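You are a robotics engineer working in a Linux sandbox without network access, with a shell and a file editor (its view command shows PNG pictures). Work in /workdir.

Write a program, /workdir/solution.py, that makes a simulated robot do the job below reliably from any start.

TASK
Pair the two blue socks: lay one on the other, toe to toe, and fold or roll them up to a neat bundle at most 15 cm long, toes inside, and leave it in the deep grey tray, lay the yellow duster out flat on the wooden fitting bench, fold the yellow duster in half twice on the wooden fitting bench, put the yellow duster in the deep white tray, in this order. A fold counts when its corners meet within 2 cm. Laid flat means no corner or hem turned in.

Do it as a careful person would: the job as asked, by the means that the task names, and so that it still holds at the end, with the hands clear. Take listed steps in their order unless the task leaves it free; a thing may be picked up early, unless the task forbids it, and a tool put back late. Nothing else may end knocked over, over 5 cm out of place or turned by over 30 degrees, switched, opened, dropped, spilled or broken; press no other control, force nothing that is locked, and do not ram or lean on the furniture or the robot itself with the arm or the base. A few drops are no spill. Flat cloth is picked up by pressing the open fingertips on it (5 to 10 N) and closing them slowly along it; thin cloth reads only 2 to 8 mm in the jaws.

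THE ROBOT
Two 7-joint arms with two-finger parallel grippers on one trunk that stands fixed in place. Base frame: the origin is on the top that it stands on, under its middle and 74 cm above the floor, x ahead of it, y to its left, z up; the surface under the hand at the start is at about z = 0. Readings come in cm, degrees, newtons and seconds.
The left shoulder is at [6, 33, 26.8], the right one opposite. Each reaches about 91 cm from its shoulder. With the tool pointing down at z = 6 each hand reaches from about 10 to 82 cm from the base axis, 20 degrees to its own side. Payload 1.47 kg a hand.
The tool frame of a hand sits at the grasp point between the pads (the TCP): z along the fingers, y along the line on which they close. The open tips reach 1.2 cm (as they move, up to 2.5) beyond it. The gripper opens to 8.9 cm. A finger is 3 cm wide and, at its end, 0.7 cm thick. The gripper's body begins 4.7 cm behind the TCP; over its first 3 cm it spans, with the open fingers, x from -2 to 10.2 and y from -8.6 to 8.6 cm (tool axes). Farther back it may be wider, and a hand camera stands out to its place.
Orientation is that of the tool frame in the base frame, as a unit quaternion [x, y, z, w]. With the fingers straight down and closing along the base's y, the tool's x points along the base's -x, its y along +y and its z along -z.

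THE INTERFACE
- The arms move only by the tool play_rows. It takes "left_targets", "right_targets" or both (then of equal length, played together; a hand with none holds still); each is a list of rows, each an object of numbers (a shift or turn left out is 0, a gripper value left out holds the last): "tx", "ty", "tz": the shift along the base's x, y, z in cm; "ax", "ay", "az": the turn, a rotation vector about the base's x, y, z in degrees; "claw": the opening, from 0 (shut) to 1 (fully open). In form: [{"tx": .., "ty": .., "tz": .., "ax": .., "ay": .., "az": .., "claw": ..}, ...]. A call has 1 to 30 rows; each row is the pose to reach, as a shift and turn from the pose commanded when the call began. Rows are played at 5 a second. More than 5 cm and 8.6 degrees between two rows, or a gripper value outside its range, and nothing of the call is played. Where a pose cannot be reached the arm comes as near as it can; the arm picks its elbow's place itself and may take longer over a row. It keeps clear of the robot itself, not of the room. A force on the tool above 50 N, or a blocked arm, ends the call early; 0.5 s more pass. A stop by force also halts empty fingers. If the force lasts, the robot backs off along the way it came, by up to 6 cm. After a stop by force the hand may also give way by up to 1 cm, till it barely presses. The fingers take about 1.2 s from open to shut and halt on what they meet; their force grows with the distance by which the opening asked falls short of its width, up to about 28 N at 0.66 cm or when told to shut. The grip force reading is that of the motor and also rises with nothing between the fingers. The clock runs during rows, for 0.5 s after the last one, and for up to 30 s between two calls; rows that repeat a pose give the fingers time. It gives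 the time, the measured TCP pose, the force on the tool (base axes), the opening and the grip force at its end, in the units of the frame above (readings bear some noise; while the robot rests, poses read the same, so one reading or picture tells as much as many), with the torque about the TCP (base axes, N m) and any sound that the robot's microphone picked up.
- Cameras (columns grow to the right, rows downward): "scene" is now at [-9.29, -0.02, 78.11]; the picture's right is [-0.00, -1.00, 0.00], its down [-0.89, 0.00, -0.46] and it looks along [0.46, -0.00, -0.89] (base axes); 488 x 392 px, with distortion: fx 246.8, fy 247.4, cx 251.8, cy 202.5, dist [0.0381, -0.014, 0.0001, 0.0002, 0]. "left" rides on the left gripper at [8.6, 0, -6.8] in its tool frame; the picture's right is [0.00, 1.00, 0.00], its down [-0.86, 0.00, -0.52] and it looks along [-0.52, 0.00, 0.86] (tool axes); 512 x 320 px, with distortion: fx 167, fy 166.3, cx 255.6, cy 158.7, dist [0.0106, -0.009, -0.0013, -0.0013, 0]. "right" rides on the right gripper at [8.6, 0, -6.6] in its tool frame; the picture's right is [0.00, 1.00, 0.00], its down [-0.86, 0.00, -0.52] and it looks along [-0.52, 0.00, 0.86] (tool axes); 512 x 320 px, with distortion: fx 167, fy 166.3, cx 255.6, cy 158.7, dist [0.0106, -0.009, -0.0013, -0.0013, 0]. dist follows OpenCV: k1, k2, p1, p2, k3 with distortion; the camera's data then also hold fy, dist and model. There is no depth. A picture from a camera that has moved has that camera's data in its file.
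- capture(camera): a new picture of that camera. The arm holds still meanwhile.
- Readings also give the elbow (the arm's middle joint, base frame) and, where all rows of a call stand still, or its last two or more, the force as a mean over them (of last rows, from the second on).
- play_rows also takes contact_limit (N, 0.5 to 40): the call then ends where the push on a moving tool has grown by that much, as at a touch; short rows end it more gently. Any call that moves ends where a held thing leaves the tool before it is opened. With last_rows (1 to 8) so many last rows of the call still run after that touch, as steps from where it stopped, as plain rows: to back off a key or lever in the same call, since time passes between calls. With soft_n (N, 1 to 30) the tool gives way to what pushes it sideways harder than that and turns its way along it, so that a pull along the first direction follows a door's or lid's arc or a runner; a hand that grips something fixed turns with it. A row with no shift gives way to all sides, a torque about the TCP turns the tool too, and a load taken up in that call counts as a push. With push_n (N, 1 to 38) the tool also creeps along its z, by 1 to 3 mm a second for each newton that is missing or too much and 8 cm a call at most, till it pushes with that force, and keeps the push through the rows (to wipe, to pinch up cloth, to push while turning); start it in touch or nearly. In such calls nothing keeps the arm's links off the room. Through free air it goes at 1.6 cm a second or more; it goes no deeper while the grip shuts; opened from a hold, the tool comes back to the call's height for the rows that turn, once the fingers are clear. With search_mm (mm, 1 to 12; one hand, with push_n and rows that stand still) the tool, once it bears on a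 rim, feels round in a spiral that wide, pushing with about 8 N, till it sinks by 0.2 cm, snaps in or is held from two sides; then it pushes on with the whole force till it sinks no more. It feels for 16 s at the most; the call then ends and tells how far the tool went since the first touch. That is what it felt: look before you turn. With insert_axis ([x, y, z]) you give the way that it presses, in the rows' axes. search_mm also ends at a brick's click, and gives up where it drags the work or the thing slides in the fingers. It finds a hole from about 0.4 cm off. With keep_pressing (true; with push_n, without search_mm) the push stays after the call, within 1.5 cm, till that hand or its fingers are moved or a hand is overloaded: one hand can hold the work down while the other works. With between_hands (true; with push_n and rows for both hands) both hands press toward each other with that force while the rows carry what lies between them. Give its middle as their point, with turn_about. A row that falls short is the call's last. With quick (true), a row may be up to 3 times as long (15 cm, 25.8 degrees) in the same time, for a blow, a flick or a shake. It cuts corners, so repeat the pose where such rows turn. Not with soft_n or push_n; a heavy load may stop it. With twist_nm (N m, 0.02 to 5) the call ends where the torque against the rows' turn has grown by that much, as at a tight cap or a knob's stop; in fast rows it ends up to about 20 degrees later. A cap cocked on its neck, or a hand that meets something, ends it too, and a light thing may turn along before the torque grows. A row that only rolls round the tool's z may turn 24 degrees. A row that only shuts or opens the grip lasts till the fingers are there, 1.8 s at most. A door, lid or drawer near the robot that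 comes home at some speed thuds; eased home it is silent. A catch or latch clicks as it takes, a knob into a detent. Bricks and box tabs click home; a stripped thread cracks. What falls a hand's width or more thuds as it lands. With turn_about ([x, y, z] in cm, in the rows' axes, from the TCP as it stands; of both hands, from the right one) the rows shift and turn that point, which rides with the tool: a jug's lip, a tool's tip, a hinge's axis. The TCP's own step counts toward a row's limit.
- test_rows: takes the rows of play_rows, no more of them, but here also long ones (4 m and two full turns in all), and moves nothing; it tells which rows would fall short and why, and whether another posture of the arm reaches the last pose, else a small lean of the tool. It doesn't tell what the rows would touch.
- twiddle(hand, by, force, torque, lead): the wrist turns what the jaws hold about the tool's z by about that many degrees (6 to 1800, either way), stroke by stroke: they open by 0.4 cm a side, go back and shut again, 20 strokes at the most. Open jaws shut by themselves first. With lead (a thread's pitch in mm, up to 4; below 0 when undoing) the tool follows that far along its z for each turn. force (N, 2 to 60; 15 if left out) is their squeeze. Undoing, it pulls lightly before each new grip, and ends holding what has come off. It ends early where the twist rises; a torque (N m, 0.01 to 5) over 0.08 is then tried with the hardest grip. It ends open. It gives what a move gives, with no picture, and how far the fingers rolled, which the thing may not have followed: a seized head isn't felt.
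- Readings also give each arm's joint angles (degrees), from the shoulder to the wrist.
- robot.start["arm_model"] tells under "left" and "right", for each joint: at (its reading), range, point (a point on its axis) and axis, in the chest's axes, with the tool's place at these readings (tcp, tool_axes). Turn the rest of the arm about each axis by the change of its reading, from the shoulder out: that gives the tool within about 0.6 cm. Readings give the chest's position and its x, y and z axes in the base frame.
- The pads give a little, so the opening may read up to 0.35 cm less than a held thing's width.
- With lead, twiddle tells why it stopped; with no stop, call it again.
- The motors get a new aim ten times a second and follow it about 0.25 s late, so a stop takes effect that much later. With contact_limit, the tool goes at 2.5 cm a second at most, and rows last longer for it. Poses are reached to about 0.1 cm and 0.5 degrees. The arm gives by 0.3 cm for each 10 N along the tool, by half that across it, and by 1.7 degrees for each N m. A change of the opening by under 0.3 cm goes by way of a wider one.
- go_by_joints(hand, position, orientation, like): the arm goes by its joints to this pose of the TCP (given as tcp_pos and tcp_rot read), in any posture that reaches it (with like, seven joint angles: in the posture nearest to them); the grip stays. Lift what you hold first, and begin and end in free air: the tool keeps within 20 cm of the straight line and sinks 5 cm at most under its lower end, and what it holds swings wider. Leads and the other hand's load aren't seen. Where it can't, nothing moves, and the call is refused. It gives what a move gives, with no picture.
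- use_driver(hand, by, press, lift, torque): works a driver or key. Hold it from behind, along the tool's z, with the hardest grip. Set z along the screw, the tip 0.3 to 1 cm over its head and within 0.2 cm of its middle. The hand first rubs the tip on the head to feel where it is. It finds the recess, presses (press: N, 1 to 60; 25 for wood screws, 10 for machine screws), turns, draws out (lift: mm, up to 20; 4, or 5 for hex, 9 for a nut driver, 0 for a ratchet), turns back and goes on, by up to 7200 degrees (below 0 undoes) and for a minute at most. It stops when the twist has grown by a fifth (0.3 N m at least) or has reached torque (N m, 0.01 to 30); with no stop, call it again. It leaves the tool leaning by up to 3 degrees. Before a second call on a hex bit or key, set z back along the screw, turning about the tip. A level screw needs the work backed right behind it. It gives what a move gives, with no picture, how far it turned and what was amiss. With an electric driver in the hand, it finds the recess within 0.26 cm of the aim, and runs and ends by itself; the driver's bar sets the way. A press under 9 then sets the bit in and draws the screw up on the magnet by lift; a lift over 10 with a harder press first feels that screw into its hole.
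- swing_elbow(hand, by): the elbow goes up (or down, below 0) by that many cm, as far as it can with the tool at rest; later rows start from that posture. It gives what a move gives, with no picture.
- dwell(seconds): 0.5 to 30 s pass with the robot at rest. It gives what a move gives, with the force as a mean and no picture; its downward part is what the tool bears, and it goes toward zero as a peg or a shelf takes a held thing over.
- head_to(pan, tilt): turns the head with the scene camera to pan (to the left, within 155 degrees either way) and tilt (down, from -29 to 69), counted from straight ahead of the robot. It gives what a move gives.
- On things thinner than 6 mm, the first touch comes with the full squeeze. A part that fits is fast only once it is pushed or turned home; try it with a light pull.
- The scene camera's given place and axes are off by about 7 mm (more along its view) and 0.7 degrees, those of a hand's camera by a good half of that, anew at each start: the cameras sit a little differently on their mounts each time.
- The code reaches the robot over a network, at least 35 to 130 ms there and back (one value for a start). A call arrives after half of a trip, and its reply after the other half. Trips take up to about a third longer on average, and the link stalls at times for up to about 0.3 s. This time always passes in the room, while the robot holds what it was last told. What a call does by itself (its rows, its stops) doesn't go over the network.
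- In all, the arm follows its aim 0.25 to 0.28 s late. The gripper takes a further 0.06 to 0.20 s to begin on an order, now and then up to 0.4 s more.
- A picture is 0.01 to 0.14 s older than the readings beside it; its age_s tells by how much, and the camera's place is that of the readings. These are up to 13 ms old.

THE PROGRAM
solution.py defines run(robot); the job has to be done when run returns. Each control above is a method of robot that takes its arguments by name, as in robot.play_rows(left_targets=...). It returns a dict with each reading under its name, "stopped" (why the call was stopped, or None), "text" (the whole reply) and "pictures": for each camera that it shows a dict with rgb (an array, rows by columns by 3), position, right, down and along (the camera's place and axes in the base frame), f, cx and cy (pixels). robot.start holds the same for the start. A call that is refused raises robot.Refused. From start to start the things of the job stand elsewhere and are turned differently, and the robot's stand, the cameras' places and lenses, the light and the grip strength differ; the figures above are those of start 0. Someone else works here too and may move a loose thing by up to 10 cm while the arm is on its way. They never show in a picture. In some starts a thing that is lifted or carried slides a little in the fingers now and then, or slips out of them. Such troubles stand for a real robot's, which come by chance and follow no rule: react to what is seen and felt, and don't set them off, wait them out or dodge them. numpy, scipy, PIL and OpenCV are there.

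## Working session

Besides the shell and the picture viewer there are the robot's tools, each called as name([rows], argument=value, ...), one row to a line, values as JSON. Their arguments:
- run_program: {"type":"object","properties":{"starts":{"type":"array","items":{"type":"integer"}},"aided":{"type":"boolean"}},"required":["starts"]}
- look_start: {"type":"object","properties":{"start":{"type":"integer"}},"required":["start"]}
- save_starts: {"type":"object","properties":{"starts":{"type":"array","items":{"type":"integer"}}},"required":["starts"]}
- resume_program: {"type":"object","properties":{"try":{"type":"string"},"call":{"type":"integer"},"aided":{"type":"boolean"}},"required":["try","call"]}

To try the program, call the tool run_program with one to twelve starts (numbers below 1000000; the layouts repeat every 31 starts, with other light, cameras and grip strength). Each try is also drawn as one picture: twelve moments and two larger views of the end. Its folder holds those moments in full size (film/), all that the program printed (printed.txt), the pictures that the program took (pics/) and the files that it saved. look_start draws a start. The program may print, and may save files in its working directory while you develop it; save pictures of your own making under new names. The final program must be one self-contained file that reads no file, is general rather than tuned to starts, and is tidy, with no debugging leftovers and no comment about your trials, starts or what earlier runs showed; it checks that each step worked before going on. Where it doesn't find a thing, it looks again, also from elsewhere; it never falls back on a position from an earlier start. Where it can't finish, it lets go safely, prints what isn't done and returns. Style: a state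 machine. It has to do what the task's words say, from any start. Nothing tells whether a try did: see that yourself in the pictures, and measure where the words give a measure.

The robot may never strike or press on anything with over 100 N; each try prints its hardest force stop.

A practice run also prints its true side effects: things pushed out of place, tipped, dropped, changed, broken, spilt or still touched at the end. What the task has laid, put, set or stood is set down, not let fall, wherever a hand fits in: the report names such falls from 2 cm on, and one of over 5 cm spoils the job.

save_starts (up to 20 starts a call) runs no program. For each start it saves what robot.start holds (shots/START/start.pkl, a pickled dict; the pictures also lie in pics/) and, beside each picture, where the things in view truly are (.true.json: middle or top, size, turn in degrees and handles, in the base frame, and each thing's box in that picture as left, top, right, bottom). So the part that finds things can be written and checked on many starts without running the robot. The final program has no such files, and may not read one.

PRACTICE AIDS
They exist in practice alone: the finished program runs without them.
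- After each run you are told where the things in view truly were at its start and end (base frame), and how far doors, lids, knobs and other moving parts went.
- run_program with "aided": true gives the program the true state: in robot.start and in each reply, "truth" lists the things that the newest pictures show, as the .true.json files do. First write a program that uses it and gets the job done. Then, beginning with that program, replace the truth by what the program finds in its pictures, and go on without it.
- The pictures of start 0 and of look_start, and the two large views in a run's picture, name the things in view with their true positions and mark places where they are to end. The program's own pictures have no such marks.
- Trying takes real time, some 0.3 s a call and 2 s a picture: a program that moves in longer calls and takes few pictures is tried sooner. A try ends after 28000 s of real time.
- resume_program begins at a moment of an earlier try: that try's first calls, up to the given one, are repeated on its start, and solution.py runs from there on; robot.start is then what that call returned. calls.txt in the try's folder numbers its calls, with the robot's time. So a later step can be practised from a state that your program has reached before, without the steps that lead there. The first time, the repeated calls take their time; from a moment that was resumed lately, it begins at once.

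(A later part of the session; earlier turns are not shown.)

```bash
cd /workdir; cat src/c_arms.py; for s in 1002; do cut -c1-200 runs/050_start$s/log.txt | head -60; done
```

```text
# --------------------------------------------------------------------------------------------
# Arms
# --------------------------------------------------------------------------------------------

PRESS = 0.45                # how far a pinch presses beyond the first touch
EMPTY = 0.15                # shut jaws that read less hold nothing
LAGGING = 1.95              # carried layers that touch down lower than this hang back, and would land short


class Arms:
    """Moves, pinches and looks with either hand or both. Paths are given as {hand: [Pose, ...]}."""

    def __init__(self, robot):
        self.robot = robot
        self.room = None
        self.reading = robot.start
        self.aim = {hand: self.measured(hand) for hand in HANDS}
        self.opening = {hand: OPEN for hand in HANDS}
        self.leeway = 0.0       # how much of the arms' safety margin may be used up
        self.mount_errors = {hand: [] for hand in HANDS}

    def measured(self, hand):
        return np.array(self.reading[hand + "_tcp_pos"], float), Rotation.from_quat(self.reading[hand + "_tcp_rot"])

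    def joints(self, hand):
        return np.array(self.reading[hand + "_joint angles"], float)

    def arm(self, hand):
        return Arm.at_joints(hand, self.joints(hand))

    def force(self, hand):
        return np.array(self.reading.get(hand + "_mean force", self.reading[hand + "_ft_force"]), float)

    def width(self, hand):
        return float(self.reading[hand + "_gripper_width"])

    def holds(self, hand):
        return self.opening[hand] == 0.0

    def pose(self, hand):
        """The pose that a hand was told to take, with its turn counted the way that its wrist is wound."""
        pose = Pose.of_tool(*self.aim[hand], self.opening[hand])
        return replace(pose, turn=wrap(pose.turn, pose.turn - pose.roll(hand) + SIGN[hand] * self.joints(hand)[6]))

    def poses(self):
        return {hand: self.pose(hand) for hand in HANDS}

    def move(self, control, goals, **arguments):
        """Calls one of the robot's controls and returns why it stopped short of the goals, if it did."""
        try:
            self.reading = control(**arguments)
        except self.robot.Refused as refusal:
            raise NoWay(f"a move was refused: {refusal}")
        stopped = self.reading["stopped"]
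        for hand in set(HANDS) - set(goals):
            if norm(self.measured(hand)[0] - self.aim[hand][0]) > 0.8:
                self.aim[hand] = self.measured(hand)
        for hand, goal in goals.items():
            position, rotation = self.measured(hand)
            miss = norm(position - goal.tcp(self.opening[hand]))
            astray = stopped or miss > 0.8 or np.degrees((rotation * goal.rotation().inv()).magnitude()) > 3
            self.aim[hand] = (position, rotation) if astray else (goal.tcp(self.opening[hand]), goal.rotation())
            if miss > 2.0 and not stopped:
                stopped = f"the {hand} hand fell short"
        return stopped

    def play(self, rows, openings=None, **options):
        """Plays rows of poses, as many for each hand, with the jaws' opening for each row if it is to
        change. Returns why they were stopped, if they were."""
        def row(hand, pose, opening):
            position, rotation = self.aim[hand]
            values = (*(pose.tcp(opening) - position), *(pose.rotation() * rotation.inv()).as_rotvec(degrees=True), opening / OPEN)
            return dict(zip(("tx", "ty", "tz", "ax", "ay", "az", "claw"), map(float, values)))

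        rows = {hand: list(zip(poses, repeat(self.opening[hand]) if openings is None else openings)) for hand, poses in rows.items()}
        for first in range(0, len(next(iter(rows.values()))), 30):
            part = {hand: steps[first:first + 30] for hand, steps in rows.items()}
            targets = {hand + "_targets": [row(hand, *step) for step in steps] for hand, steps in part.items()}
            self.opening.update({hand: steps[-1][1] for hand, steps in part.items()})
            stopped = self.move(self.robot.play_rows, {hand: steps[-1][0] for hand, steps in part.items()}, **targets, **options)
            if stopped:
                return stopped
        return None

    def steer(self, rows, most_drift, **options):
        """Plays rows as far as they keep the arms clear, and sets elbows right on the way where they drift."""
        stalls = 0
        while stalls < 3:
            counts = {hand: self.safe_rows(hand, rows[hand], most_drift, alone=len(rows) == 1) for hand in rows}
            count = min(counts.values())
            stopped = self.play({hand: rows[hand][:count] for hand in rows}, **options)
            rows, stalls = {hand: rows[hand][count:] for hand in rows}, 1 if count else stalls + 1
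            if stopped or not any(rows.values()):
                return stopped
            for hand in rows:
                if counts[hand] == count and stalls < 3:
                    self.set_elbow(hand, self.room.swivel[hand] + (stalls - 1) * SWIVEL / 2)
        raise NoWay("an arm would touch something")

    def safe_rows(self, hand, rows, most_drift, alone):
        """How many of the rows can be played before the elbow has to be set right."""
        postures = follow(hand, self.joints(hand), rows, self.opening[hand])
        arm, unclear = Arm.at_joints(hand, postures), ~self.clear(hand, postures, alone)
        drift = np.abs(arm.swivel() - self.room.swivel[hand])
        if not unclear.any() and drift.max() < max(drift[0] + 3.0, most_drift):
            return len(rows)
        return np.argmax(np.r_[unclear, True] | np.r_[False, (drift > 10.0) & (arm.tip[:, 2] > 2.5)])

    def set_elbow(self, hand, swivel):
        """Brings an elbow to a swivel, in steps so small that the hand stays where it is."""
        pose = self.pose(hand)
        for _ in range(6):
            start, lack = self.joints(hand), swivel - self.arm(hand).swivel()
            if abs(lack) < 4.0:
                return
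            between = swivel - lack + np.clip(lack, -13.0, 13.0)
            ends = self.room.postures(hand, replace(pose, swivel=between - self.room.swivel[hand]), self.opening[hand])
            step = min(ends - start, key=lambda step: np.abs(step).max())
            posture = follow(hand, start + step * min(25.0 / np.abs(step).max(), 1.0), [pose], self.opening[hand])[0]
            if np.abs(posture - start).max() > 35.0 or not self.clear(hand, sweep(start, posture), alone=True).all():
                return
            self.swing(hand, pose, posture)
            if np.abs(self.joints(hand) - start).max() < 3.0:
                return

    def glide(self, paths, step=4.4):
        """Moves through the poses, step cm a row at most. Both hands pass their poses together."""
        stopped = self.steer(self.room.rows(self.poses(), paths, step), 22.0)
        if stopped:
            raise Setback(stopped)

    def feel(self, goals, step, force):
        """Moves toward the goals until a hand meets that much resistance; tells whether one did."""
        rows = in_rows(self.poses(), {hand: [goal] for hand, goal in goals.items()}, step)
        stopped = self.steer(rows, np.inf, contact_limit=force)
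        if stopped and "as much as was asked" not in stopped:
            raise Setback(stopped)
        return bool(stopped)

    def clear(self, hand, postures, alone):
        """Which postures keep an arm off the walls, and if it moves alone also off the other arm."""
        now, then, other = self.arm(hand), Arm.at_joints(hand, postures), self.arm(OTHER[hand])
        off_other = then.gap(other) + self.leeway > min(now.gap(other) - 0.5, -3.0)
        off_walls = self.room.off_walls(then) + self.leeway > np.minimum(self.room.off_walls(now) - 0.2, -0.6)
        off_housing = self.room.off_housing(hand, postures) > min(self.room.off_housing(hand, self.joints(hand)) - 1.0, -3.0)
        return off_walls.all(axis=-1) & off_housing & (off_other | (not alone))

    def swing(self, hand, goal, posture):
        """Goes to a pose by the joints."""
        if not self.clear(hand, sweep(self.joints(hand), posture), alone=True).all():
            raise NoWay(f"the {hand} arm would touch something")
        stopped = self.move(self.robot.go_by_joints, {hand: goal}, hand=hand, position=goal.tcp(self.opening[hand]).tolist(),
                            orientation=goal.rotation().as_quat().tolist(), like=posture.tolist())
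        if stopped:
            raise Setback(stopped)

    def itinerary(self, legs):
        """How cramped it is to take the hands to poses one after the other, and the swings that do it."""
        joints, total, swings = {hand: self.joints(hand) for hand in HANDS}, 0.0, []
        for hand, goal in legs:
            ends = self.room.postures(hand, goal, self.opening[hand])
            if norm(Arm.at_joints(hand, ends[0]).centres - Arm.at_joints(hand, joints[hand]).centres).max() > 1.5:
                cramp, way = self.room.route(hand, joints[hand], ends, Arm.at_joints(OTHER[hand], joints[OTHER[hand]]))
                swings += [(hand, Arm.at_joints(hand, stop).pose(self.opening[hand]), stop) for stop in way[:-1]] + [(hand, goal, way[-1])]
                total, joints[hand] = total + cramp, way[-1]
        return total, swings

    def rise(self, jaws):
        """Lifts the hands clear of the bench and sets their jaws. A hand that is held back by the robot's own parts slants toward home."""
        def paths(aside):
            return {hand: [replace(now.shifted(direction(self.room.home[hand].xy - now.xy) * aside * (now.z > TRAY_HEIGHT)), z=max(now.z, CLEAR))]
                    for hand, now in self.poses().items() if hand in hands}

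        hands = [hand for hand, now in self.poses().items() if now.z < CLEAR - 1.5 or jaws[hand] != self.opening[hand]]
        self.opening.update(jaws)
        if hands:
            try:
                self.glide(paths(0.0))
            except Setback:
                self.glide(paths(6.0))

    def travel(self, goals, openings=()):
        """Takes hands through free air to their goals, one after the other, and a hand without one home."""
        goals = {hand: self.room.within_reach(hand, replace(goal, z=max(goal.z, CLEAR))) for hand, goal in goals.items()}
        goals = {**self.room.home, **goals}
        self.rise({**self.opening, **dict(openings)})
        plans = []
        for by_home, (first, second) in product((0, 1), OTHER.items()):
            plans.append(self.itinerary([(second, self.room.home[second])] * by_home + [(first, goals[first]), (second, goals[second])]))
            if plans[-1][0] < 3 * STOP:
                break
        for hand, goal, posture in min(plans, key=lambda plan: plan[0])[1]:
            try:
                self.swing(hand, goal, posture)
            except NoWay:
                self.glide({hand: [unwound(hand, goal)]})

    def run_jaws(self, poses, openings):
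        stopped = self.play(poses, openings)
        if stopped:
            raise Setback(stopped)

    def set_jaws(self, poses, opening, rest=1):
        """Slowly opens or closes the jaws with the fingertips kept at their height, then rests for some rows."""
        now = min(max(self.width(hand) for hand in poses), OPEN)
        openings = [*np.linspace(now, opening, 2 + int(abs(opening - now) / 0.9)), *[opening] * rest]
        self.run_jaws({hand: [pose] * len(openings) for hand, pose in poses.items()}, openings)

    def touch(self, grips, top):
        """Lowers the fingertips onto cloth that is no higher than top; returns how high each hand met it."""
        self.glide({hand: [replace(grip, z=top + 0.3)] for hand, grip in grips.items()}, 3.0)
        heights = {}
        for hand, grip in grips.items():
            self.feel({hand: replace(grip, z=-0.3)}, 0.4, 3.5)
            heights[hand] = Pose.of_tool(*self.measured(hand), self.opening[hand]).z
        return heights

    def pinch(self, grips, top, press=PRESS):
        """Presses the open fingertips on cloth and closes them along it."""
        heights = self.touch(grips, top)
        self.set_jaws({hand: replace(grip, z=max(heights[hand] - press, 0.03)) for hand, grip in grips.items()}, 0.0, rest=2)
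        self.check_hold(grips)

    def scoop(self, grips, inward, flap):
        """Takes layers of cloth by their edge: one fingertip presses them down and stays, while the
        other sweeps the edge in along the bench."""
        heights = self.touch(grips, flap.top)

        def pose(hand, width):
            tilt = min(np.degrees(np.arcsin(np.clip((heights[hand] - flap.sink) / (width + FINGER_END), 0.0, 1.0))), flap.tilt)
            return by_finger(grips[hand].xy + inward * flap.opening / 2, heights[hand] - flap.press, inward, grips[hand].turn, tilt, width)

        widths = [*np.linspace(flap.opening, flap.thickness, 2 + int((flap.opening - flap.thickness) / 0.4)), *[flap.thickness] * 4]
        down = in_rows(self.poses(), {hand: [pose(hand, flap.opening)] * 2 for hand in grips}, 0.5)
        self.run_jaws(down, None)
        self.run_jaws({hand: [pose(hand, width) for width in widths] for hand in grips}, widths[:-4] + [0.0] * 4)
        self.check_hold(grips)

    def check_hold(self, hands):
        for hand in hands:
            if self.width(hand) < EMPTY:
                raise Setback(f"the {hand} hand holds nothing")

    def let_go(self, hands, opening):
        poses = {hand: self.pose(hand) for hand in hands}
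        self.set_jaws(poses, opening)
        self.glide({hand: [pose.shifted(up=3), pose.shifted(up=8)] for hand, pose in poses.items()}, 2.7)

    def open_from(self, hand, still, opening):
        """Opens the jaws so that the finger on one side stays where it is."""
        pose, now = self.pose(hand), self.width(hand)
        across = pose.axes()[1] * np.sign(pose.axes()[1][:2] @ still)
        widths = [*np.linspace(now, opening, 2 + int((opening - now) / 0.6)), opening]
        self.run_jaws({hand: [pose.shifted(across[:2] * (now - width) / 2, across[2] * (now - width) / 2) for width in widths]}, widths)

    def unroll(self, hand, onward):
        """Sets carried layers down on the others and lets their edge unroll: the finger behind it stays while
        the other opens wide, and then brushes over it in case the top layer has stayed curled."""
        self.feel({hand: replace(self.pose(hand), z=0.8)}, 0.3, 3.5)
        if self.pose(hand).z < LAGGING:
            self.glide({hand: [self.pose(hand).shifted(onward * ahead, 1.2) for ahead in (0.0, 0.9)]}, 0.6)
            self.feel({hand: replace(self.pose(hand), z=0.8)}, 0.3, 3.5)
        down, now = self.pose(hand), self.width(hand)

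        def pose(ahead, up, width):
            behind = down.xy + onward * (ahead - now / 2)
            return by_finger(behind, down.z + up, -onward, down.turn, -min((width - now) / 3.0, 1.0) * tilt, width)

        for wide, tilt in product((OPEN - 0.1, 7.5, 6.0, 4.5), (10.0, 0.0)):
            if min(self.room.off_rims(pose(0.0, 0.0, wide), wide), self.room.margin(hand, pose(0.0, 0.0, wide), alone=True)) > 0:
                break
        steps = [*((0.0, 0.0, width) for width in np.linspace(now, wide, 13)), (0.0, 0.0, wide), (0.0, 0.6, wide),
                 *((wide - width, 1.1, width) for width in np.linspace(wide, 4.0, 7)), (wide - 4.0, 1.1, 4.0)]
        self.run_jaws({hand: [pose(*step) for step in steps]}, [width for *_, width in steps])
        self.glide({hand: [self.pose(hand).shifted(up=3.0), replace(self.pose(hand).shifted(up=8.0), lean=np.zeros(2))]}, 2.0)

    def scene(self, pan, tilt=66.0):
        self.move(self.robot.head_to, {}, pan=pan, tilt=tilt)
        return self.picture("scene")

    def picture(self, camera):
        view = View(self.robot.capture(camera=camera)["pictures"][camera])
        if camera != "scene":
            self.correct(view, camera)
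            view.block(self.arm(OTHER[camera]))
            for base in SHOULDER.values():
                view.block(Balls([[*base[:2], z] for z in (3, 9, 15, 21, 27)], [6.0, 6.0, 6.5, 8.5, 10.0]))
        if self.room:
            view.balance(self.room.bench)
        return view

    def correct(self, view, hand):
        tcp, rotation = self.measured(hand)
        if self.opening[hand] > 2.5:
            error = view.mount_error(tcp, rotation, self.width(hand))
            if error is not None:
                self.mount_errors[hand].append(error)
        if self.mount_errors[hand]:
            view.position = view.position + rotation.apply(np.median(self.mount_errors[hand], axis=0))
        view.block_fingers(tcp, rotation, self.width(hand))

    def lookouts(self, hand, box):
        """The best poses from which a hand's camera has a box on the bench in view, clear of its fingers, each with its cost."""
        height, slant, roll = (v.ravel() for v in np.meshgrid((36.0, 44.0), np.arange(-24.0, 33.0, 8.0), np.arange(-135.0, 136.0, 22.5)))
        now, outward = self.pose(hand), direction(box.centre - SHOULDER[hand][:2])
        turn = heading(outward) + roll
        poses = Pose(np.zeros(2), 0.0, turn, unit(turn) * 13.0 + outward * slant[:, None])
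        camera = raised(box.centre - outward * (height * np.tan(np.radians(slant)))[:, None], height)
        tool = np.stack(poses.axes(), -2)
        tip = camera - poses.tcp(OPEN) - CAMERA_IN_TOOL @ tool
        poses = replace(poses, xy=tip[:, :2], z=tip[:, 2])
        right, down, along = np.einsum("ct,ntb,nmb->cnm", CAMERA_AXES, tool, raised(box.corners(), 0.0) - camera[:, None])
        cut = np.max([np.abs(right) - 1.4 * along, -down - 0.88 * along, down - 0.13 * along], axis=(0, 2))
        costs = (np.maximum(cut, 0.0) + height / 8 + np.abs(slant) / 4 + np.abs(turn - now.turn) / 90 + norm(poses.xy - now.xy) / 40
                 - 100 * np.minimum(self.room.margin(hand, poses, alone=True) - 1.5, 0.0))
        return [(costs[i], hand, poses.at(i)) for i in np.argsort(costs)[:4]]

    def look(self, box):
        """A picture of a part of the bench from above; by the hand that is holding something, if one is."""
        holding = [hand for hand in HANDS if self.holds(hand)]
        least, choice = np.inf, None
        for cost, hand, pose in sorted(chain(*(self.lookouts(hand, box) for hand in holding or HANDS)), key=lambda option: option[0]):
            if cost + 2 * STOP < least:
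                ends = self.room.postures(hand, pose, OPEN)
                cost += 2 * self.room.route(hand, self.joints(hand), ends, self.room.idle[OTHER[hand]])[0]
                least, choice = min((least, choice), (cost, (hand, pose)), key=lambda option: option[0])
        hand, pose = choice
        self.travel({hand: pose, OTHER[hand]: self.room.aside(OTHER[hand], box, self.room.arm(hand, pose))}, {} if holding else {hand: OPEN})
        return self.picture(hand)
start 1002 Wed Dec 23 06:29:53 2026
VAR {}
[1] go_by_joints  r5 t3.0   r [17.63,10.46,13.44] F[-0.7,0.3,-0.4] w8.88 g0.0 E[8,-26,56] J[71,4,4,129,0,47,-70] M[-0.01,-0.03,0.01]
     like [75, 3, 0, 129, 0, 47, -70]
[2] go_by_joints  r3 t4.7   r [49.29,9.93,13.49] F[0.1,0.4,0.2] w8.88 g0.1 E[14,-12,47] J[77,40,-43,87,29,65,-87] M[0.0,0.01,-0.01]
     like [80, 42, -47, 87, 32, 66, -89]
[3] go_by_joints  r4 t7.3   r [33.99,-25.47,12.15] F[0.7,-0.5,0.6] w8.88 g0.0 E[-5,-23,53] J[153,36,-135,160,31,52,-24] M[0.01,0.03,0.0]
     like [157, 34, -140, 160, 28, 51, -21]
[4] go_by_joints  r6 t11.1   l [20.45,58.07,12.14] F[0.3,-0.9,-0.3] w8.89 g0.0 E[2,26,55] J[-60,-27,0,162,0,45,0] M[-0.03,0.0,0.03]
     like [-60, -27, 0, 161, 0, 46, 0]
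== inspect_duster0
[5] go_by_joints  r5 t14.3   l [55.83,11.42,27.51] F[0.6,-0.2,0.0] w8.89 g0.1 E[13,30,55] J[13,4,13,108,-8,57,32] M[0.01,0.0,0.04]
     like [26, 4, 0, 108, -7, 57, 31]
[6] go_by_joints  r2 t15.1   r [34.04,-25.43,12.19] F[0.7,0.7,0.4] w8.88 g0.1 E[-5,-23,53] J[153,36,-135,160,31,52,-24] M[-0.02,-0.01,-0.01]
     like [157, 34, -140, 160, 28, 51, -21]
[7] capture  r1 t  left
     T blue [[60.0, 57.3, 0.6], [63.3, 35.9, 0.2], [84.6, 28.7, 0.3], [86.5, 36.0, 0.6]] top 1.0 open 1.0
     T blue [[51.8, 49.0, 0.6], [55.1, 27.7, 0.2], [76.3, 20.5, 0.3], [78.2, 27.8, 0.6]] top 1.0 open 1.0
     T yell [[73.6, 9.4, 1.5], [65.5, 2.4, 0.3], [50.8, 14.9, 0.5], [72.7, 15.6, 1.5]] top 5.6 open 0.3
SEEN [(257, [22.7, 18.2], 23.7)]
CPU 17.0
== drag_duster
[8] play_rows 1 r24 t34.6   r [33.99,-25.46,13.42] F[0.0,-0.5,-0.3] w3.95 g0.1 E[-6,-23,52] J[153,38,-137,158,31,55,-25] M[-0.02,0.0,0.0]
[9] go_by_joints  r5 t37.6   l [20.54,58.1,12.25] F[-0.3,-0.2,0.0] w8.89 g0.1 E[2,26,56] J[-60,-27,0,161,0,46,0] M[-0.02,-0.02,-0.05]
     like [-60, -27, 0, 161, 0, 46, 0]
[10] go_by_joints  r4 t40.3   r [52.52,9.22,13.41] F[-0.2,-0.3,0.3] w3.95 g0.0 E[17,-14,46] J[67,41,-34,82,24,65,-57] M[0.01,0.0,0.04]
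     like [69, 42, -38, 82, 27, 66, -58]
[11] capture  r1 t  right
     T blue [[60.0, 57.3, 0.6], [63.3, 35.9, 0.2], [84.6, 28.7, 0.3], [86.5, 36.0, 0.6]] top 1.0 open 1.0
     T blue [[51.8, 49.0, 0.6], [55.1, 27.7, 0.2], [76.3, 20.5, 0.3], [78.2, 27.8, 0.6]] top 1.0 open 1.0
     T yell [[73.6, 9.4, 1.5], [65.5, 2.4, 0.3], [50.8, 14.9, 0.5], [72.7, 15.6, 1.5]] top 5.6 open 0.3
[12] play_rows 3 r3 t41.6   r [52.45,8.38,4.75] F[0.3,0.8,0.8] w3.95 g0.1 E[19,-12,44] J[65,46,-30,87,27,54,-59] M[0.0,-0.02,-0.01]
[13] play_rows 7 r7 t43.5 stopped in row 7 (right hand): the force on the tool changed by as much as was asked; the   r [52.48,8.42,3.12] F[0.4,0.5,1.7] w3.95 g0.3 E[19,-12,43] J[66,48,-31,87,29,53,-6
[14] play_rows 8 r46 t51.9   r [52.53,8.39,3.07] F[1.5,0.2,5.7] w0.64 g3.1 E[19,-12,43] J[65,48,-31,88,29,52,-60] M[0.02,-0.05,0.02]
[15] play_rows 5 r20 t54.2   r [40.89,1.99,8.4] F[-0.1,0.5,1.2] w0.32 g28.0 E[11,-19,53] J[85,21,-41,121,20,44,-44] M[-0.02,0.01,0.0]
[16] go_by_joints  r8 t56.1   r [40.95,1.87,8.47] F[0.2,-0.4,0.6] w0.32 g27.5 E[8,-17,51] J[96,27,-54,121,30,47,-52] M[-0.02,0.03,-0.01]
     like [100, 29, -58, 120, 33, 48, -54]
[17] play_rows 2 r5 t57.1   r [35.28,-1.29,8.41] F[0.5,0.1,-0.3] w0.32 g28.0 E[7,-22,54] J[112,15,-64,135,20,40,-43] M[-0.04,0.02,-0.01]
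[18] go_by_joints  r6 t58.1   r [35.32,-1.27,8.45] F[0.9,-0.1,-0.4] w0.32 g28.1 E[4,-20,53] J[120,22,-73,134,31,44,-51] M[0.01,0.02,-0.01]
     like [122, 25, -75, 134, 35, 45, -53]
[19] play_rows 6 r9 t59.8   r [20.01,-9.96,3.32] F[0.8,0.2,1.5] w0.32 g27.6 E[-9,-26,51] J[174,35,-102,165,60,40,-58] M[0.06,-0.08,-0.02]
[20] play_rows 7 r12 t62.6   r [19.99,-9.97,3.33] F[0.4,0.6,-0.4] w4.52 g0.0 E[-9,-26,51] J[174,35,-102,165,60,41,-58] M[0.02,0.01,0.02]
[21] play_rows 2 r5 t63.6   r [20.01,-9.99,6.35] F[0.3,0.0,-0.1] w4.52 g0.0 E[-16,-26,46] J[175,52,-106,163,63,58,-62] M[-0.01,-0.02,-0.02]
[22] play_rows 1 r1 t64.3   r [19.98,-10.01,8.85] F[-0.4,-0.3,-0.3] w4.52 g0.1 E[-18,-26,43] J[176,60,-111,162,61,68,-62] M[0.03,-0.04,0.0]
[23] play_rows 1 r1 t65.1   r [20.04,-10.03,11.42] F[0.3,0.1,0.0] w4.52 g0.0 E[-19,-26,42] J[175,64,-116,160,58,74,-62] M[-0.03,-0.01,0.02]
CPU 1.5
== inspect_duster0
[24] play_rows 1 r2 t66.4   r [20.0,-10.06,12.27] F[-0.1,-0.1,0.5] w8.87 g0.1 E[-19,-26,42] J[176,65,-118,160,56,75,-62] M[-0.02,-0.02,-0.03]
[25] go_by_joints  r3 t68.9   r [35.13,-9.23,27.55] F[0.5,0.2,0.1] w8.87 g0.1 E[-4,-25,54] J[156,32,-135,129,35,79,-108] M[0.0,0.0,0.02]
     like [162, 29, -139, 129, 32, 78, -106]
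[26] capture  r2 t  right
     T blue [[60.0, 57.3, 0.6], [63.3, 35.9, 0.2], [84.6, 28.7, 0.3], [86.5, 36.0, 0.6]] top 1.0 open 1.0
     T blue [[51.8, 49.0, 0.6], [55.1, 27.7, 0.2], [76.3, 20.5, 0.3], [78.2, 27.8, 0.6]] top 1.0 open 1.0
     T yell [[44.9, -6.1, 1.0], [42.3, -9.6, 0.3], [18.8, -9.6, 0.3], [28.4, 14.6, 0.5]] top 3.0 open 0.61
[27] go_by_joints  r5 t72.1   l [27.78,5.13,35.59] F[-0.1,0.8,-0.2] w8.89 g0.0 E[-1,42,54] J[54,-34,1,130,-6,73,31] M[-0.02,-0.01,0.01]
     like [57, -34, 0, 130, -7, 73, 32]
[28] go_by_joints  r4 t75.3   r [34.03,-25.48,12.26] F[-0.3,-0.1,0.4] w8.87 g0.1 E[-5,-23,53] J[152,36,-135,159,31,52,-24] M[-0.02,0.01,0.03]
     like [157, 34, -140, 160, 28, 51, -21]
[29] capture  r2 t  left
     T blue [[60.0, 57.3, 0.6], [63.3, 35.9, 0.2], [84.6, 28.7, 0.3], [86.5, 36.0, 0.6]] top 1.0 open 1.0
```

```bash
cd /workdir; grep -n "^==\|SEEN\|SETBACK" runs/050_start1002/log.txt | cut -c1-160; ls dev | head -100
```

```text
11:== inspect_duster0
20:SEEN [(257, [22.7, 18.2], 23.7)]
22:== drag_duster
47:== inspect_duster0
63:SEEN [(501, [26.5, 25.7], 30.7)]
66:== spread_duster
117:== inspect_duster0
127:SEEN [(783, [29.7, 27.9], 39.4)]
130:== spread_duster
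149:SETBACK stopped in row 9 (right hand): the arm was blocked; the commanded pose is now the measured one
154:== inspect_duster0
164:SEEN [(303, [28.4, 11.2], 29.7)]
167:== spread_duster
192:== inspect_duster0
202:SEEN [(354, [28.4, 16.9], 29.7)]
205:== spread_duster
233:== inspect_duster0
243:SEEN [(358, [28.4, 16.9], 29.5)]
245:== peel_duster
260:== inspect_duster0
272:SEEN [(388, [30.7, 19.1], 31.7)]
275:== spread_duster
311:== inspect_duster0
321:SEEN [(472, [39.0, 20.9], 39.2)]
324:== spread_duster
351:== inspect_duster0
361:SEEN [(813, [29.8, 28.3], 40.0)]
363:== fold_in_half
401:== inspect_duster1
414:SEEN [(432, [31.4, 14.3], 33.4)]
base.py
budget.py
build.sh
calib.pkl
calib_fit.py
cam.py
clean_041.py
clean_047.py
d1.py
d2.py
dec.npy
drive.py
e1.py
e10.py
e11.py
e12.py
e13.py
e14.py
e15.py
e16.py
e17.py
e18.py
e19.py
e2.py
e20.py
e21.py
e22.py
e23.py
e24.py
e25.py
e26.py
e27.py
e28.py
e3.py
e4.py
e5.py
e6.py
e7.py
e8.py
e9.py
fake.py
folds.py
folds2.py
folds3.py
folds4.py
folds5.py
hooks.py
kin.py
lab.py
lay.py
lays.py
lc.sh
lg.sh
ll.sh
mkrooms.py
pat.py
pin.py
plan.txt
queue.txt
rep.py
rooms.json
rr.sh
sheet.py
stages.py
steps.py
stows.py
sub.py
t1.py
t_block.py
t_boot.py
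t_cal.py
t_cal2.py
t_close.py
t_dec.py
t_dec2.py
t_dry.py
t_exp.py
t_f1.py
t_f1r.py
t_f2.py
t_f2r.py
t_false.py
t_first.py
t_flat.py
t_h.py
t_home.py
t_hub.py
t_ik.py
t_kin.py
t_l5.py
t_mount.py
t_opt.py
t_parts.py
t_place.py
t_plan.py
t_q.py
t_replay.py
t_sc.py
t_shelf.py
t_shelf2.py
```

```bash
cd /workdir; sed -n 117,156p runs/050_start1002/log.txt | cut -c1-260; cat dev/build.sh
```

```text
== inspect_duster0
[61] play_rows 1 r2 t137.0   l [27.38,13.94,13.34] F[0.2,0.2,0.5] w4.47 g0.0 E[-3,38,55] J[33,-29,9,160,6,49,149] M[0.0,0.03,-0.03] r [35.83,-6.4,12.28] F[0.5,-0.5,-0.7] w8.89 g0.1 E[0,-21,54] J[-40,-27,81,139,34,51,-97] M[0.0,0.03,0.02]
[62] go_by_joints  r5 t140.7   l [20.49,58.11,13.28] F[-0.5,-1.0,0.7] w4.47 g0.0 E[1,25,55] J[-60,-28,0,160,0,48,0] M[0.01,0.02,0.01]
     like [-60, -28, 0, 160, 0, 48, 0]
[63] go_by_joints  r5 t143.7   r [37.84,6.07,35.48] F[0.3,0.2,-0.2] w8.89 g0.0 E[1,-25,55] J[-28,-18,70,105,14,70,15] M[-0.02,0.0,-0.02]
     like [-29, -20, 71, 104, 15, 70, 14]
[64] capture  r1 t  right
     T blue [[60.0, 57.3, 0.6], [63.3, 35.9, 0.2], [84.6, 28.7, 0.3], [86.5, 36.0, 0.6]] top 1.0 open 1.0
     T blue [[51.8, 49.1, 0.5], [55.1, 27.7, 0.2], [76.3, 20.5, 0.2], [78.2, 27.8, 0.6]] top 1.0 open 1.0
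     T yell [[52.4, 23.9, 0.3], [60.9, -2.6, 0.3], [36.9, -10.3, 0.6], [24.6, 13.6, 1.1]] top 2.3 open 0.97
SEEN [(783, [29.7, 27.9], 39.4)]
CPU 1.1
SPREAD [52. 15.] -30.00000000000003 30.0
== spread_duster
[65] play_rows 1 r3 t146.4   l [20.53,58.1,13.37] F[0.1,0.4,-0.4] w3.98 g0.1 E[1,25,55] J[-60,-28,0,160,0,48,0] M[-0.02,0.0,0.01] r [37.81,6.05,35.54] F[-0.2,0.1,-1.5] w4.01 g0.0 E[2,-25,55] J[-28,-18,70,104,14,70,15] M[0.01,0.0,-0.02]
[66] go_by_joints  r4 t149.3   r [59.01,-1.91,13.25] F[-0.1,-0.7,-0.6] w4.01 g0.1 E[20,-15,46] J[-118,-41,137,86,30,65,-95] M[0.02,0.01,0.0]
     like [-120, -40, 140, 86, 27, 64, -94]
[67] go_by_joints  r5 t152.5   l [51.18,22.15,13.4] F[-0.1,-0.9,-1.1] w3.98 g0.0 E[14,31,55] J[13,6,1,126,0,48,123] M[-0.01,0.01,0.01]
     like [14, 6, 0, 126, 0, 48, 123]
[68] capture  r1 t  left
     T blue [[60.0, 57.3, 0.6], [63.3, 35.9, 0.2], [84.6, 28.7, 0.3], [86.5, 36.0, 0.6]] top 1.0 open 1.0
     T blue [[51.8, 49.1, 0.5], [55.1, 27.7, 0.2], [76.3, 20.5, 0.2], [78.2, 27.8, 0.6]] top 1.0 open 1.0
     T yell [[52.4, 23.9, 0.3], [60.9, -2.6, 0.3], [36.9, -10.3, 0.6], [24.6, 13.6, 1.1]] top 2.3 open 0.97
[69] capture  r1 t  right
     T blue [[60.0, 57.3, 0.6], [63.3, 35.9, 0.2], [84.6, 28.7, 0.3], [86.5, 36.0, 0.6]] top 1.0 open 1.0
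     T blue [[51.8, 49.1, 0.5], [55.1, 27.7, 0.2], [76.3, 20.5, 0.2], [78.2, 27.8, 0.6]] top 1.0 open 1.0
     T yell [[52.4, 23.9, 0.3], [60.9, -2.6, 0.3], [36.9, -10.3, 0.6], [24.6, 13.6, 1.1]] top 2.3 open 0.97
[70] play_rows 4 r2 t154.0   l [51.29,22.39,4.15] F[0.0,-0.4,0.3] w3.98 g0.3 E[19,30,53] J[13,17,1,129,0,34,123] M[-0.02,0.0,0.02] r [59.17,-2.01,4.25] F[0.3,0.4,-0.6] w4.01 g0.2 E[21,-14,43] J[-120,-48,141,88,34,56,-98] M[0.0,-0.01,0.02]
[71] play_rows 6 r5 t155.8 stopped in row 6 (left hand): the force on the tool changed by as much as was asked; the c  l [51.33,22.37,2.76] F[-0.7,-0.1,2.9] w3.98 g0.0 E[20,30,53] J[13,19,0,129,0,32,123] M[-0.08,0.03,0.04]
[72] play_rows 6 r6 t157.7 stopped in row 6 (right hand): the force on the tool changed by as much as was asked; the   r [59.26,-1.94,2.8] F[0.7,0.4,1.8] w4.01 g0.1 E[22,-13,42] J[-121,-50,142,88,36,54,-98] M[0.0,0.06,-0.02]
[73] play_rows 8 r42 t166.3   l [51.33,22.23,2.79] F[-1.6,-2.1,6.4] w0.7 g3.9 E[20,30,53] J[13,19,1,130,0,31,123] M[-0.08,0.06,0.03] r [59.19,-1.91,2.8] F[-2.4,0.7,7.0] w0.77 g5.3 E[21,-13,43] J[-121,-50,142,89,36,54,-99] M[-0.03,0.08,0.03]
[74] play_rows 9 r15 t169.0 stopped in row 9 (right hand): the arm was blocked; the commanded pose is now the measured  l [47.45,28.19,27.06] F[0.7,0.8,0.2] w0.44 g27.5 E[5,34,57] J[9,-12,-2,123,-1,69,98] M[-0.02,-0.03,0.11] r [46.99,3.77,26.73] F[0.2,0.5,-0.4
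SETBACK stopped in row 9 (right hand): the arm was blocked; the commanded pose is now the measured one
[75] play_rows 30 r37 t176.4   l [47.46,28.21,12.28] F[-0.2,0.2,-0.3] w0.44 g27.3 E[10,33,56] J[9,-1,-2,138,0,43,98] M[-0.01,0.0,0.08] r [46.99,3.71,12.25] F[0.7,-0.3,0.0] w0.47 g27.3 E[12,-15,50] J[-95,-31,130,106,28,56,-66] M[-0.01,0.02,0.08]
[76] play_rows 17 r26 t180.3   l [47.47,28.23,3.95] F[0.5,-0.6,0.3] w0.44 g27.6 E[16,32,55] J[9,10,-2,140,0,29,97] M[-0.01,-0.05,0.08] r [47.02,3.74,3.94] F[-0.2,-0.4,0.6] w0.47 g28.1 E[13,-12,47] J[-100,-39,137,108,36,47,-71] M[-0.01,0.04,0.09]
[77] play_rows 7 r17 t183.3   l [47.47,28.24,3.81] F[1.2,0.1,0.3] w4.54 g0.2 E[16,32,54] J[9,11,-2,140,0,28,97] M[0.0,0.0,0.01] r [46.98,3.74,3.88] F[0.4,-0.4,1.6] w4.5 g0.0 E[13,-12,47] J[-100,-39,137,108,36,47,-71] M[-0.01,-0.02,-0.02]
[78] play_rows 4 r5 t184.7   l [47.36,28.19,11.87] F[0.1,0.0,0.2] w4.54 g0.0 E[11,33,56] J[9,-1,-2,138,0,42,98] M[0.0,-0.02,-0.03] r [46.89,3.81,11.8] F[0.5,0.0,-0.4] w4.5 g0.0 E[12,-15,50] J[-95,-31,131,106,28,55,-66] M[-0.04,0.01,0.0]
== inspect_duster0
[79] play_rows 1 r2 t186.0   l [47.39,28.17,12.17] F[-0.2,-0.3,0.4] w8.9 g0.0 E[11,33,56] J[9,-1,-2,138,0,43,98] M[-0.02,-0.03,0.02]
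[80] go_by_joints  r5 t188.6   r [34.05,-25.49,13.35] F[-0.2,-0.7,-0.1] w4.5 g0.0 E[-5,-25,53] J[-23,-35,39,159,27,53,-21] M[0.03,0.0,0.0]
#!/bin/bash
cd /workdir; cat src/[a-z]_*.py "$@" > solution.py; python -m py_compile solution.py && wc -l solution.py
```

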